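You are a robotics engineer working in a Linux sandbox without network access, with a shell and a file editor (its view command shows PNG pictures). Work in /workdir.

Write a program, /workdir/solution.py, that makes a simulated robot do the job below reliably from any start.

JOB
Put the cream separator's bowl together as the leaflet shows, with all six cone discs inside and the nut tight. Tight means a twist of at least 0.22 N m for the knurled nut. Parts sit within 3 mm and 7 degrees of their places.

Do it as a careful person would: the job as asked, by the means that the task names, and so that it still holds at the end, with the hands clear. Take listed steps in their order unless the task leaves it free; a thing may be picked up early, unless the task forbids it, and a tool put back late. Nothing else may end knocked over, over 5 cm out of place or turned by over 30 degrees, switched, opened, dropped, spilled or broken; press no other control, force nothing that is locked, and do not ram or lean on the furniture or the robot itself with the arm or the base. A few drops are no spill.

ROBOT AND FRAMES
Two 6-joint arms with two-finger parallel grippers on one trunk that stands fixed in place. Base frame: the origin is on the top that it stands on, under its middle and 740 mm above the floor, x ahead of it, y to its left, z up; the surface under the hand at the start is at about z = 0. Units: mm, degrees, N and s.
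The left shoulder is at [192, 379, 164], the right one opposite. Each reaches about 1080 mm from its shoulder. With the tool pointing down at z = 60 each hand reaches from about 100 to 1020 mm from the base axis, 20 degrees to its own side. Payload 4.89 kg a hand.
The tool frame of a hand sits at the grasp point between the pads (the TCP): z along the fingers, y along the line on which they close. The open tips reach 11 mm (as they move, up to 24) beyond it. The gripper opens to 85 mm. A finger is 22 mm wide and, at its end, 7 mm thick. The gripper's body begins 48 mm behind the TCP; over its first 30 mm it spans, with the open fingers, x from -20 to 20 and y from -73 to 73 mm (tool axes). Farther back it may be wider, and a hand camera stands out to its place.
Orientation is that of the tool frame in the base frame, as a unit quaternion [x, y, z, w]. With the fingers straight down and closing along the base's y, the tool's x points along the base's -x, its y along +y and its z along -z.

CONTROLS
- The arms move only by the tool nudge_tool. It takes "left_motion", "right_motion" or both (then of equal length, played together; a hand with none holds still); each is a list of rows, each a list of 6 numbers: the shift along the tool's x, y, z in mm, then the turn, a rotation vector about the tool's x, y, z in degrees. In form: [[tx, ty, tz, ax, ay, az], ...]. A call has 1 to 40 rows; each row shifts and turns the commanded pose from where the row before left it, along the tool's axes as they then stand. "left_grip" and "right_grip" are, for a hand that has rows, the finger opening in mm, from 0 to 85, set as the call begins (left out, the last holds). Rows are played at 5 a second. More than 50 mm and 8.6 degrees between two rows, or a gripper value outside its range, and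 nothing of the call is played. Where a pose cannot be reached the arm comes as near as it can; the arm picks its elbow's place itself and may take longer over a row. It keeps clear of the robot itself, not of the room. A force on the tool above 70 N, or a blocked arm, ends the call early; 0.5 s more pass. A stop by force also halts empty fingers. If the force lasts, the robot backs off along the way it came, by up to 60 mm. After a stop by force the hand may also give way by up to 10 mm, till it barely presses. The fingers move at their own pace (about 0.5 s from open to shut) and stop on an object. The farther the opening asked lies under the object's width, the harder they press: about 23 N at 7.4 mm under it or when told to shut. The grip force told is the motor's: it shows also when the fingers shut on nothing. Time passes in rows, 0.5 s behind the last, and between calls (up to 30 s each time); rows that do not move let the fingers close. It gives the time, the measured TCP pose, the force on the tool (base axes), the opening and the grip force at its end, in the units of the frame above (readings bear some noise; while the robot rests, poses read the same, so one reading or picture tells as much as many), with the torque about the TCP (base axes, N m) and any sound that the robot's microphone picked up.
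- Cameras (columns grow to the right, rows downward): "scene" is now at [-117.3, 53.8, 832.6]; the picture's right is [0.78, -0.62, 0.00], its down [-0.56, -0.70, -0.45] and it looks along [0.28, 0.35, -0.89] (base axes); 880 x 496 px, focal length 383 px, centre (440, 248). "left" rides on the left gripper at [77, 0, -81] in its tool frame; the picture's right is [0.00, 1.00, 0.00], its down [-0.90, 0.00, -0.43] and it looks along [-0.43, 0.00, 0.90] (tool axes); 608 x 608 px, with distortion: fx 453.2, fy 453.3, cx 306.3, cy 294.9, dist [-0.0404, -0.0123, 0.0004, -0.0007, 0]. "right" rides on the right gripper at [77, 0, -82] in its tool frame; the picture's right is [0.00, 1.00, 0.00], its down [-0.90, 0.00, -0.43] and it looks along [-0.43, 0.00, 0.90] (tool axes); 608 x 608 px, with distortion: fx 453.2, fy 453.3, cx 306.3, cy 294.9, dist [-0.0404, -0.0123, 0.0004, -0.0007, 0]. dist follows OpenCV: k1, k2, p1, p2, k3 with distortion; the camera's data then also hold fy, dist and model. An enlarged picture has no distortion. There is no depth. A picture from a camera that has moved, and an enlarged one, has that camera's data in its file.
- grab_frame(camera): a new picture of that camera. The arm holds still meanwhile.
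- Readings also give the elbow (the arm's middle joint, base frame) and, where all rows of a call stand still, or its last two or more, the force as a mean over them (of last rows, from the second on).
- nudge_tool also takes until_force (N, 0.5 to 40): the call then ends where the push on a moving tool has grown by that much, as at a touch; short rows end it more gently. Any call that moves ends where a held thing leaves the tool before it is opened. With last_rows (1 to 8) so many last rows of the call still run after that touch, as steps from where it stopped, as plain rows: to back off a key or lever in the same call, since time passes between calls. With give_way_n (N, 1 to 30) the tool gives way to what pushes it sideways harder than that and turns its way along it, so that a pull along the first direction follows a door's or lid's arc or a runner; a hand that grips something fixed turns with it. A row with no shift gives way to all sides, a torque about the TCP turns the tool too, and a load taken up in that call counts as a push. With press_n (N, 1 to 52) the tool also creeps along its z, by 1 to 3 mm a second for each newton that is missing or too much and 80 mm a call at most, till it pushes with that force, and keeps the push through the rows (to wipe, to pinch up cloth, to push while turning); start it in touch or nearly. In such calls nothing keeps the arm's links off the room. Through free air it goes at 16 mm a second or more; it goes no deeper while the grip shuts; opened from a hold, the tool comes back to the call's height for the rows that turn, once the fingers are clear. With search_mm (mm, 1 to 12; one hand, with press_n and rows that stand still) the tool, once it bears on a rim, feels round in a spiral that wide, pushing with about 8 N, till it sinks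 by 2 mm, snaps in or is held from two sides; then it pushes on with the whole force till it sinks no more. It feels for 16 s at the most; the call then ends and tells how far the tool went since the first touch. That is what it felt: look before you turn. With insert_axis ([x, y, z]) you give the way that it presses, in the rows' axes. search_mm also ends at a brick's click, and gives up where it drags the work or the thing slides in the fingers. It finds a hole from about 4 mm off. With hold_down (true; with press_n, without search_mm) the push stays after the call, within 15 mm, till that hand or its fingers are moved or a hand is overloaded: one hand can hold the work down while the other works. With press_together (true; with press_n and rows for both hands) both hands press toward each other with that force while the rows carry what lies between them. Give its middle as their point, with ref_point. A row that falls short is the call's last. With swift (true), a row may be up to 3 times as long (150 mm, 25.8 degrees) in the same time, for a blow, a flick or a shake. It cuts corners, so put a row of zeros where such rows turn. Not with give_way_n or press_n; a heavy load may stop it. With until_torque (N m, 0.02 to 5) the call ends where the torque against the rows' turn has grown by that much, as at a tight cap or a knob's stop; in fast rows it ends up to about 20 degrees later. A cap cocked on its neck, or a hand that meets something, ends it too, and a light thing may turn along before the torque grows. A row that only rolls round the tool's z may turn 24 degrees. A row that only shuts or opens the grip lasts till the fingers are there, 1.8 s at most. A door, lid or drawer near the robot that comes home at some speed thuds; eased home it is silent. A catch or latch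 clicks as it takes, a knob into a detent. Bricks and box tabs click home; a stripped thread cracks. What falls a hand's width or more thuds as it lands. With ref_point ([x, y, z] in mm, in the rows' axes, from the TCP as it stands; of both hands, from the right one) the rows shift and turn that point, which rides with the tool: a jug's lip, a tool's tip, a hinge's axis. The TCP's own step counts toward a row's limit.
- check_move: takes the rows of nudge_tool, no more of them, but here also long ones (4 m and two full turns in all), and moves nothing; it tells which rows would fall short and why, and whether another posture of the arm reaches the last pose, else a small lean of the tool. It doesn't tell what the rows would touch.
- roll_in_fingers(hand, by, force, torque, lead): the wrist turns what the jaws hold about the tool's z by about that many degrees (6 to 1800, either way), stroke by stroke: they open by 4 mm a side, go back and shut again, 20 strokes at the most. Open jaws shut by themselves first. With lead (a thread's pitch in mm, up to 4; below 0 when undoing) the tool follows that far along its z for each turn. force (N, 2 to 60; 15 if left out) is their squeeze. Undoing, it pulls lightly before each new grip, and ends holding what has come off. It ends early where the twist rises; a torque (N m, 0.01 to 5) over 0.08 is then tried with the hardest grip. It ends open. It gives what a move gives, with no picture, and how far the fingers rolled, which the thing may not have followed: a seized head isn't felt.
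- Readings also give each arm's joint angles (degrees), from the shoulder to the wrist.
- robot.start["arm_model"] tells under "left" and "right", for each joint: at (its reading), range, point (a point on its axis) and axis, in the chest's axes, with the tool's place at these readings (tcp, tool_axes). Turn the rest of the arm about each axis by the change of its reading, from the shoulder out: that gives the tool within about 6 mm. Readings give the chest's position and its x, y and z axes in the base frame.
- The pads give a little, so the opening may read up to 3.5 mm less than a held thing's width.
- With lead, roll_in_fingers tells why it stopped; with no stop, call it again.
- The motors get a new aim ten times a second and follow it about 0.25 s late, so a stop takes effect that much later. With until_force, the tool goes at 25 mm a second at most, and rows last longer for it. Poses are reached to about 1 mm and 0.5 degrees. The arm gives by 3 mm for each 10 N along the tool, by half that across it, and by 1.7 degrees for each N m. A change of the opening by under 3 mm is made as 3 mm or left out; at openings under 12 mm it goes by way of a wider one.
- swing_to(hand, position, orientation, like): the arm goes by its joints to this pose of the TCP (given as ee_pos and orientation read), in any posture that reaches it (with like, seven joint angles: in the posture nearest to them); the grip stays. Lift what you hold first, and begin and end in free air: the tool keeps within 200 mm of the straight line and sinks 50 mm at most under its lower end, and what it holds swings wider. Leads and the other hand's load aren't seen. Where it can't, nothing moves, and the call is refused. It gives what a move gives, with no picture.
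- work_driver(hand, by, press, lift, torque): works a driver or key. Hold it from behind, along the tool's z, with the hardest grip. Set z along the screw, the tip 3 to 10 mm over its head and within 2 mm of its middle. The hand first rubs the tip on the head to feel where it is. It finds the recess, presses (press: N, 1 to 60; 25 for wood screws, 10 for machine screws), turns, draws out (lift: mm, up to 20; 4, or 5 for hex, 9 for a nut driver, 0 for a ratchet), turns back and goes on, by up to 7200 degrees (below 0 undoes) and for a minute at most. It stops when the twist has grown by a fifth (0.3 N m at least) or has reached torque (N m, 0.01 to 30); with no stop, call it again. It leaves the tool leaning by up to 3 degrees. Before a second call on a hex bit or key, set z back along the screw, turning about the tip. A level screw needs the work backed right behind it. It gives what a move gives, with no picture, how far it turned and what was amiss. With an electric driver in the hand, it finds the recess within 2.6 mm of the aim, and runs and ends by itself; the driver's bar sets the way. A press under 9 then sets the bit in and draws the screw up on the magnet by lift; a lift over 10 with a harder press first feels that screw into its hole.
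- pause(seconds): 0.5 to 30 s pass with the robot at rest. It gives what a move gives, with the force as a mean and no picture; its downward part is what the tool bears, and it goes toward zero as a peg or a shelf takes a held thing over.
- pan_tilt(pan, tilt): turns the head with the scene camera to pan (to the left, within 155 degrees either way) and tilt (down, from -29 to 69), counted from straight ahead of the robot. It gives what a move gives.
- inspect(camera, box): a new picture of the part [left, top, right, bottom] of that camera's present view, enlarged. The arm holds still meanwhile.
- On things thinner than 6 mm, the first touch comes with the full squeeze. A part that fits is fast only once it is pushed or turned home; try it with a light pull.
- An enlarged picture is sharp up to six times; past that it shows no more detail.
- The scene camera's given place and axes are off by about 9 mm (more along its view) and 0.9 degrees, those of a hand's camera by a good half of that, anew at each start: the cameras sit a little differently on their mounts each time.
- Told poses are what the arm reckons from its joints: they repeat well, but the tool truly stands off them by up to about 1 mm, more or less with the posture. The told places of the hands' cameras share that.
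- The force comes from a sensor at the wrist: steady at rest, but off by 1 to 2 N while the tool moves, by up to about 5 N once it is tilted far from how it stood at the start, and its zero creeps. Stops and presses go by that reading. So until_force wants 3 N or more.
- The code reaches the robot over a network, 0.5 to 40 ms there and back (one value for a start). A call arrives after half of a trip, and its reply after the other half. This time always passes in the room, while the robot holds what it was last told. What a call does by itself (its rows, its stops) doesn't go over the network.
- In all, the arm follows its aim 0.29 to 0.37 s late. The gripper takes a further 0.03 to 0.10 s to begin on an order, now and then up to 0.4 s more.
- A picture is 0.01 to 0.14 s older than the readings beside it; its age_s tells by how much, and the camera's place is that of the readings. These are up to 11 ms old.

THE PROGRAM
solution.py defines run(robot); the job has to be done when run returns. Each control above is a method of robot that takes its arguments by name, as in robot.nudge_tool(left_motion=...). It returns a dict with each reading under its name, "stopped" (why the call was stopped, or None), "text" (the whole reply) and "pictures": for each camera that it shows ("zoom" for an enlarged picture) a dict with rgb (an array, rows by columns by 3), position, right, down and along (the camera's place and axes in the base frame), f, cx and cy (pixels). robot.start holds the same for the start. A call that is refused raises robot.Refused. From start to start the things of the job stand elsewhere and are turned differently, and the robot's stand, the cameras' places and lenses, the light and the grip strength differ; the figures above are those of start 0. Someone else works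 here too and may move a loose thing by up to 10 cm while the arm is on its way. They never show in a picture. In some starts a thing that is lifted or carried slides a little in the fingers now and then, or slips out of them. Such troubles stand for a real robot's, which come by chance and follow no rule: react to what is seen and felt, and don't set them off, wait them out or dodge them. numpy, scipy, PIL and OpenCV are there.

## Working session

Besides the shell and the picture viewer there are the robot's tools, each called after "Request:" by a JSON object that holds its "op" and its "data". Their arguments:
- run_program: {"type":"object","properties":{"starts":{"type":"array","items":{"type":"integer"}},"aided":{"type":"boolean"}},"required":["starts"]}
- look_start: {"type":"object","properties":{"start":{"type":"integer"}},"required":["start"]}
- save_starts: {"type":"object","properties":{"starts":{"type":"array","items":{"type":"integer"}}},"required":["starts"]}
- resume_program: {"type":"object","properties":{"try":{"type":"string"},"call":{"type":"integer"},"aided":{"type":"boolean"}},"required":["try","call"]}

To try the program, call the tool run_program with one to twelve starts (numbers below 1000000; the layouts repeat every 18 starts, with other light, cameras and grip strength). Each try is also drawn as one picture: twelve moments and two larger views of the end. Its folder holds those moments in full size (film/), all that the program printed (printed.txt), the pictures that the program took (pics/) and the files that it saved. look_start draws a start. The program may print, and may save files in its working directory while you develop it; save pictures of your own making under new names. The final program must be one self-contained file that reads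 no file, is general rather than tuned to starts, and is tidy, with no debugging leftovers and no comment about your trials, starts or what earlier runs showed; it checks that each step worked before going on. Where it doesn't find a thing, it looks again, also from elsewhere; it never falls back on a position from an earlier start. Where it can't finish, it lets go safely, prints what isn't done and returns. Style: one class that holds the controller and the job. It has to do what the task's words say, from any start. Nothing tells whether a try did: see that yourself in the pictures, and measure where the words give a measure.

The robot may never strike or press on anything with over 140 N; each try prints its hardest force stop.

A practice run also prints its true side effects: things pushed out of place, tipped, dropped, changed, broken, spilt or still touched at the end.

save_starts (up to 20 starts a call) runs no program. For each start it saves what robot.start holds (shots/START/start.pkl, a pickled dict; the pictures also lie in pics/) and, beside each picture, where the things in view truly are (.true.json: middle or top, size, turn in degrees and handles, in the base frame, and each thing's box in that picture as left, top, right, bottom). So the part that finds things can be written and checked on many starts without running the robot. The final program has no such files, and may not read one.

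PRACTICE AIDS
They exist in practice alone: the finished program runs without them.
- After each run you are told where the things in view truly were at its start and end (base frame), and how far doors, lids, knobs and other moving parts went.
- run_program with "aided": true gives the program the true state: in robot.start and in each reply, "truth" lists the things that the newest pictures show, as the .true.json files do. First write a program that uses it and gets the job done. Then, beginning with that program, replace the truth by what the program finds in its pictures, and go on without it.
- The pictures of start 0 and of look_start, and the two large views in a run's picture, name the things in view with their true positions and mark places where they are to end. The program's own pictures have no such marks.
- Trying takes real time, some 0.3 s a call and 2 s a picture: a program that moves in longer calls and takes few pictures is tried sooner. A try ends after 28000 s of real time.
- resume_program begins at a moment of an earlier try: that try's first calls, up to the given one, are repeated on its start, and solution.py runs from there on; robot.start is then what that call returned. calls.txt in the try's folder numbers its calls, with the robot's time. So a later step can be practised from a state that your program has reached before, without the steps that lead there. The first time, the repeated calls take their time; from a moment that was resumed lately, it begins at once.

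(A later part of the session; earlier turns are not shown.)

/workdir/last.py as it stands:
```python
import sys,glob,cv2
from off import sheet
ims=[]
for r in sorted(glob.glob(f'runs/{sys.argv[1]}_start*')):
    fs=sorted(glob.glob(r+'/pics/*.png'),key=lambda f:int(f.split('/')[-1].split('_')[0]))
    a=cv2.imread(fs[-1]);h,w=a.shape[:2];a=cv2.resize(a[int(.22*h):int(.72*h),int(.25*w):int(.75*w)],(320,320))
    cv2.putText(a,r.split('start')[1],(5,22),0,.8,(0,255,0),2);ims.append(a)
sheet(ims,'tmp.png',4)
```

Request:
{"op": "run_program", "data": {"starts": [480,481,482,483]}}

```text
start 480: the program ran to its end; ended at 641 s after 313 calls; force stops 0; side effects: none; picture: runs/051_start480/film.png
truly, at the start (base frame, mm): separator bowl base middle [290.0, 284.0, 52.0], turned -131.0 degrees; cone disc middle [345.0, 382.0, 36.0], turned -135.0 degrees; cone disc middle [413.0, 450.0, 36.0], turned -124.0 degrees; cone disc middle [481.0, 518.0, 36.0], turned -113.0 degrees; cone disc middle [413.0, 314.0, 36.0], turned -102.0 degrees; cone disc middle [481.0, 382.0, 36.0], turned -91.0 degrees; cone disc middle [549.0, 450.0, 36.0], turned -80.0 degrees; disc carrier middle [141.0, 253.0, 25.0], turned -73.0 degrees; top disc middle [349.0, 175.0, 17.0], turned -154.0 degrees; sealing ring middle [247.0, 120.0, 17.0], turned -135.0 degrees; bowl hood middle [161.0, -13.0, 36.0], turned 92.0 degrees; knurled nut middle [211.0, 327.0, 8.0], turned -129.0 degrees; leaflet middle [506.0, 54.0, 133.0], turned -139.0 degrees
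truly, at the end (base frame, mm): separator bowl base middle [247.0, 249.0, 52.0], turned -155.0 degrees; cone disc middle [246.0, 248.0, 43.0], turned -69.0 degrees; cone disc middle [246.0, 249.0, 55.0], turned 110.0 degrees; cone disc middle [246.0, 249.0, 51.0], turned -130.0 degrees; bowl hood middle [247.0, 248.0, 55.0], turned 69.0 degrees; knurled nut middle [247.0, 249.0, 98.0], turned 14.0 degrees; leaflet middle [506.0, 54.0, 133.0], turned -139.0 degrees
The nut was tightened with 0.32 and 0.39 N m.
The bowl is together and the nut is tight.

start 481: the program ran to its end; ended at 625 s after 299 calls; force stops 0; side effects: none; picture: runs/051_start481/film.png
truly, at the start (base frame, mm): separator bowl base middle [171.0, 162.0, 52.0], turned 162.0 degrees; cone disc middle [224.0, 264.0, 36.0], turned -90.0 degrees; cone disc middle [320.0, 264.0, 36.0], turned -57.0 degrees; cone disc middle [320.0, 360.0, 36.0], turned -46.0 degrees; cone disc middle [320.0, 456.0, 36.0], turned -35.0 degrees; disc carrier middle [317.0, 148.0, 25.0], turned -91.0 degrees; top disc middle [178.0, 51.0, 17.0], turned 86.0 degrees; sealing ring middle [340.0, 10.0, 17.0], turned -90.0 degrees; bowl hood middle [299.0, -203.0, 36.0], turned -28.0 degrees; knurled nut middle [218.0, -46.0, 8.0], turned -87.0 degrees; leaflet middle [572.0, 284.0, 133.0], turned -83.0 degrees
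truly, at the end (base frame, mm): separator bowl base middle [173.0, 162.0, 52.0], turned 137.0 degrees; cone disc middle [173.0, 162.0, 39.0], turned -70.0 degrees; cone disc middle [173.0, 162.0, 43.0], turned -70.0 degrees; cone disc middle [173.0, 161.0, 51.0], turned 111.0 degrees; sealing ring middle [174.0, 161.0, 16.0], turned -156.0 degrees; bowl hood middle [173.0, 161.0, 55.0], turned -77.0 degrees; knurled nut middle [173.0, 162.0, 98.0], turned -153.0 degrees; leaflet middle [572.0, 284.0, 133.0], turned -83.0 degrees
Step 2: the disc carrier stuck 6 mm above its place.
The nut was tightened with 0.41 and 0.39 N m.
The bowl is together and the nut is tight.

start 482: the program ran to its end; ended at 775 s after 336 calls; force stops 0; side effects: none; picture: runs/051_start482/film.png
truly, at the start (base frame, mm): separator bowl base middle [315.0, 231.0, 52.0], turned 73.0 degrees; cone disc middle [345.0, 382.0, 36.0], turned -135.0 degrees; cone disc middle [413.0, 450.0, 36.0], turned -124.0 degrees; cone disc middle [481.0, 518.0, 36.0], turned -113.0 degrees; cone disc middle [413.0, 314.0, 36.0], turned -102.0 degrees; cone disc middle [481.0, 382.0, 36.0], turned -91.0 degrees; cone disc middle [549.0, 450.0, 36.0], turned -80.0 degrees; top disc middle [102.0, 296.0, 17.0], turned 45.0 degrees; sealing ring middle [247.0, 120.0, 17.0], turned -135.0 degrees; bowl hood middle [230.0, -44.0, 36.0], turned -92.0 degrees; knurled nut middle [20.0, 258.0, 8.0], turned -148.0 degrees; leaflet middle [567.0, 139.0, 133.0], turned -130.0 degrees
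truly, at the end (base frame, mm): separator bowl base middle [359.0, 149.0, 52.0], turned 25.0 degrees; cone disc middle [358.0, 148.0, 47.0], turned 117.0 degrees; cone disc middle [358.0, 148.0, 51.0], turned -123.0 degrees; cone disc middle [359.0, 148.0, 55.0], turned -3.0 degrees; cone disc middle [358.0, 148.0, 35.0], turned 117.0 degrees; cone disc middle [358.0, 148.0, 39.0], turned -63.0 degrees; cone disc middle [358.0, 148.0, 43.0], turned -123.0 degrees; sealing ring middle [359.0, 148.0, 16.0], turned 166.0 degrees; bowl hood middle [358.0, 148.0, 55.0], turned 129.0 degrees; knurled nut middle [359.0, 149.0, 98.0], turned -41.0 degrees; leaflet middle [567.0, 139.0, 133.0], turned -130.0 degrees
Step 1: the base is no longer where it was seen.
The nut was tightened with 0.37 and 0.39 N m.
The bowl is together and the nut is tight.

start 483: the program ran to its end; ended at 649 s after 323 calls; force stops 0; side effects: none; picture: runs/051_start483/film.png
truly, at the start (base frame, mm): separator bowl base middle [324.0, 227.0, 52.0], turned 154.0 degrees; cone disc middle [345.0, 382.0, 36.0], turned -135.0 degrees; cone disc middle [413.0, 450.0, 36.0], turned -124.0 degrees; cone disc middle [481.0, 518.0, 36.0], turned -113.0 degrees; cone disc middle [413.0, 314.0, 36.0], turned -102.0 degrees; cone disc middle [481.0, 382.0, 36.0], turned -91.0 degrees; cone disc middle [549.0, 450.0, 36.0], turned -80.0 degrees; disc carrier middle [466.0, 212.0, 25.0], turned -155.0 degrees; top disc middle [264.0, -12.0, 17.0], turned -166.0 degrees; sealing ring middle [247.0, 120.0, 17.0], turned -135.0 degrees; bowl hood middle [193.0, 296.0, 36.0], turned -179.0 degrees; knurled nut middle [122.0, 234.0, 8.0], turned -46.0 degrees; leaflet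 middle [579.0, 106.0, 133.0], turned -136.0 degrees
truly, at the end (base frame, mm): separator bowl base middle [325.0, 228.0, 52.0], turned 125.0 degrees; cone disc middle [324.0, 228.0, 43.0], turned -149.0 degrees; cone disc middle [325.0, 228.0, 51.0], turned -150.0 degrees; cone disc middle [324.0, 227.0, 55.0], turned 151.0 degrees; cone disc middle [325.0, 228.0, 35.0], turned -29.0 degrees; cone disc middle [324.0, 228.0, 39.0], turned -87.0 degrees; cone disc middle [324.0, 228.0, 47.0], turned 151.0 degrees; disc carrier middle [324.0, 228.0, 49.0], turned -149.0 degrees; sealing ring middle [324.0, 228.0, 16.0], turned -155.0 degrees; bowl hood middle [325.0, 229.0, 55.0], turned -147.0 degrees; knurled nut middle [325.0, 228.0, 98.0], turned 48.0 degrees; leaflet middle [579.0, 106.0, 133.0], turned -136.0 degrees
Step 10: the hood stuck 18 mm above its place.
The nut was tightened with 0.37 and 0.44 N m.
The bowl is together and the nut is tight.
```

```bash
cd /workdir && cmp solution.py runs/051_start483/solution.py && echo same && python3 last.py 051 && cp tmp.png tmp3.png
```

```text
same
```

View /workdir/tmp3.png

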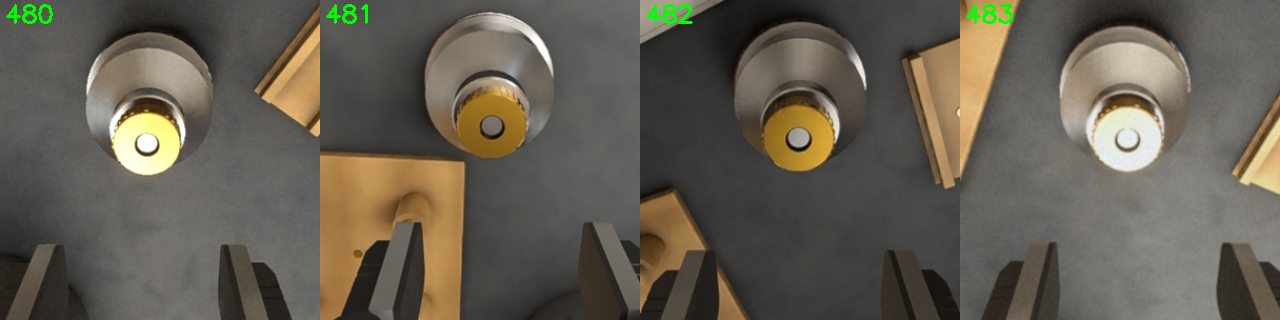

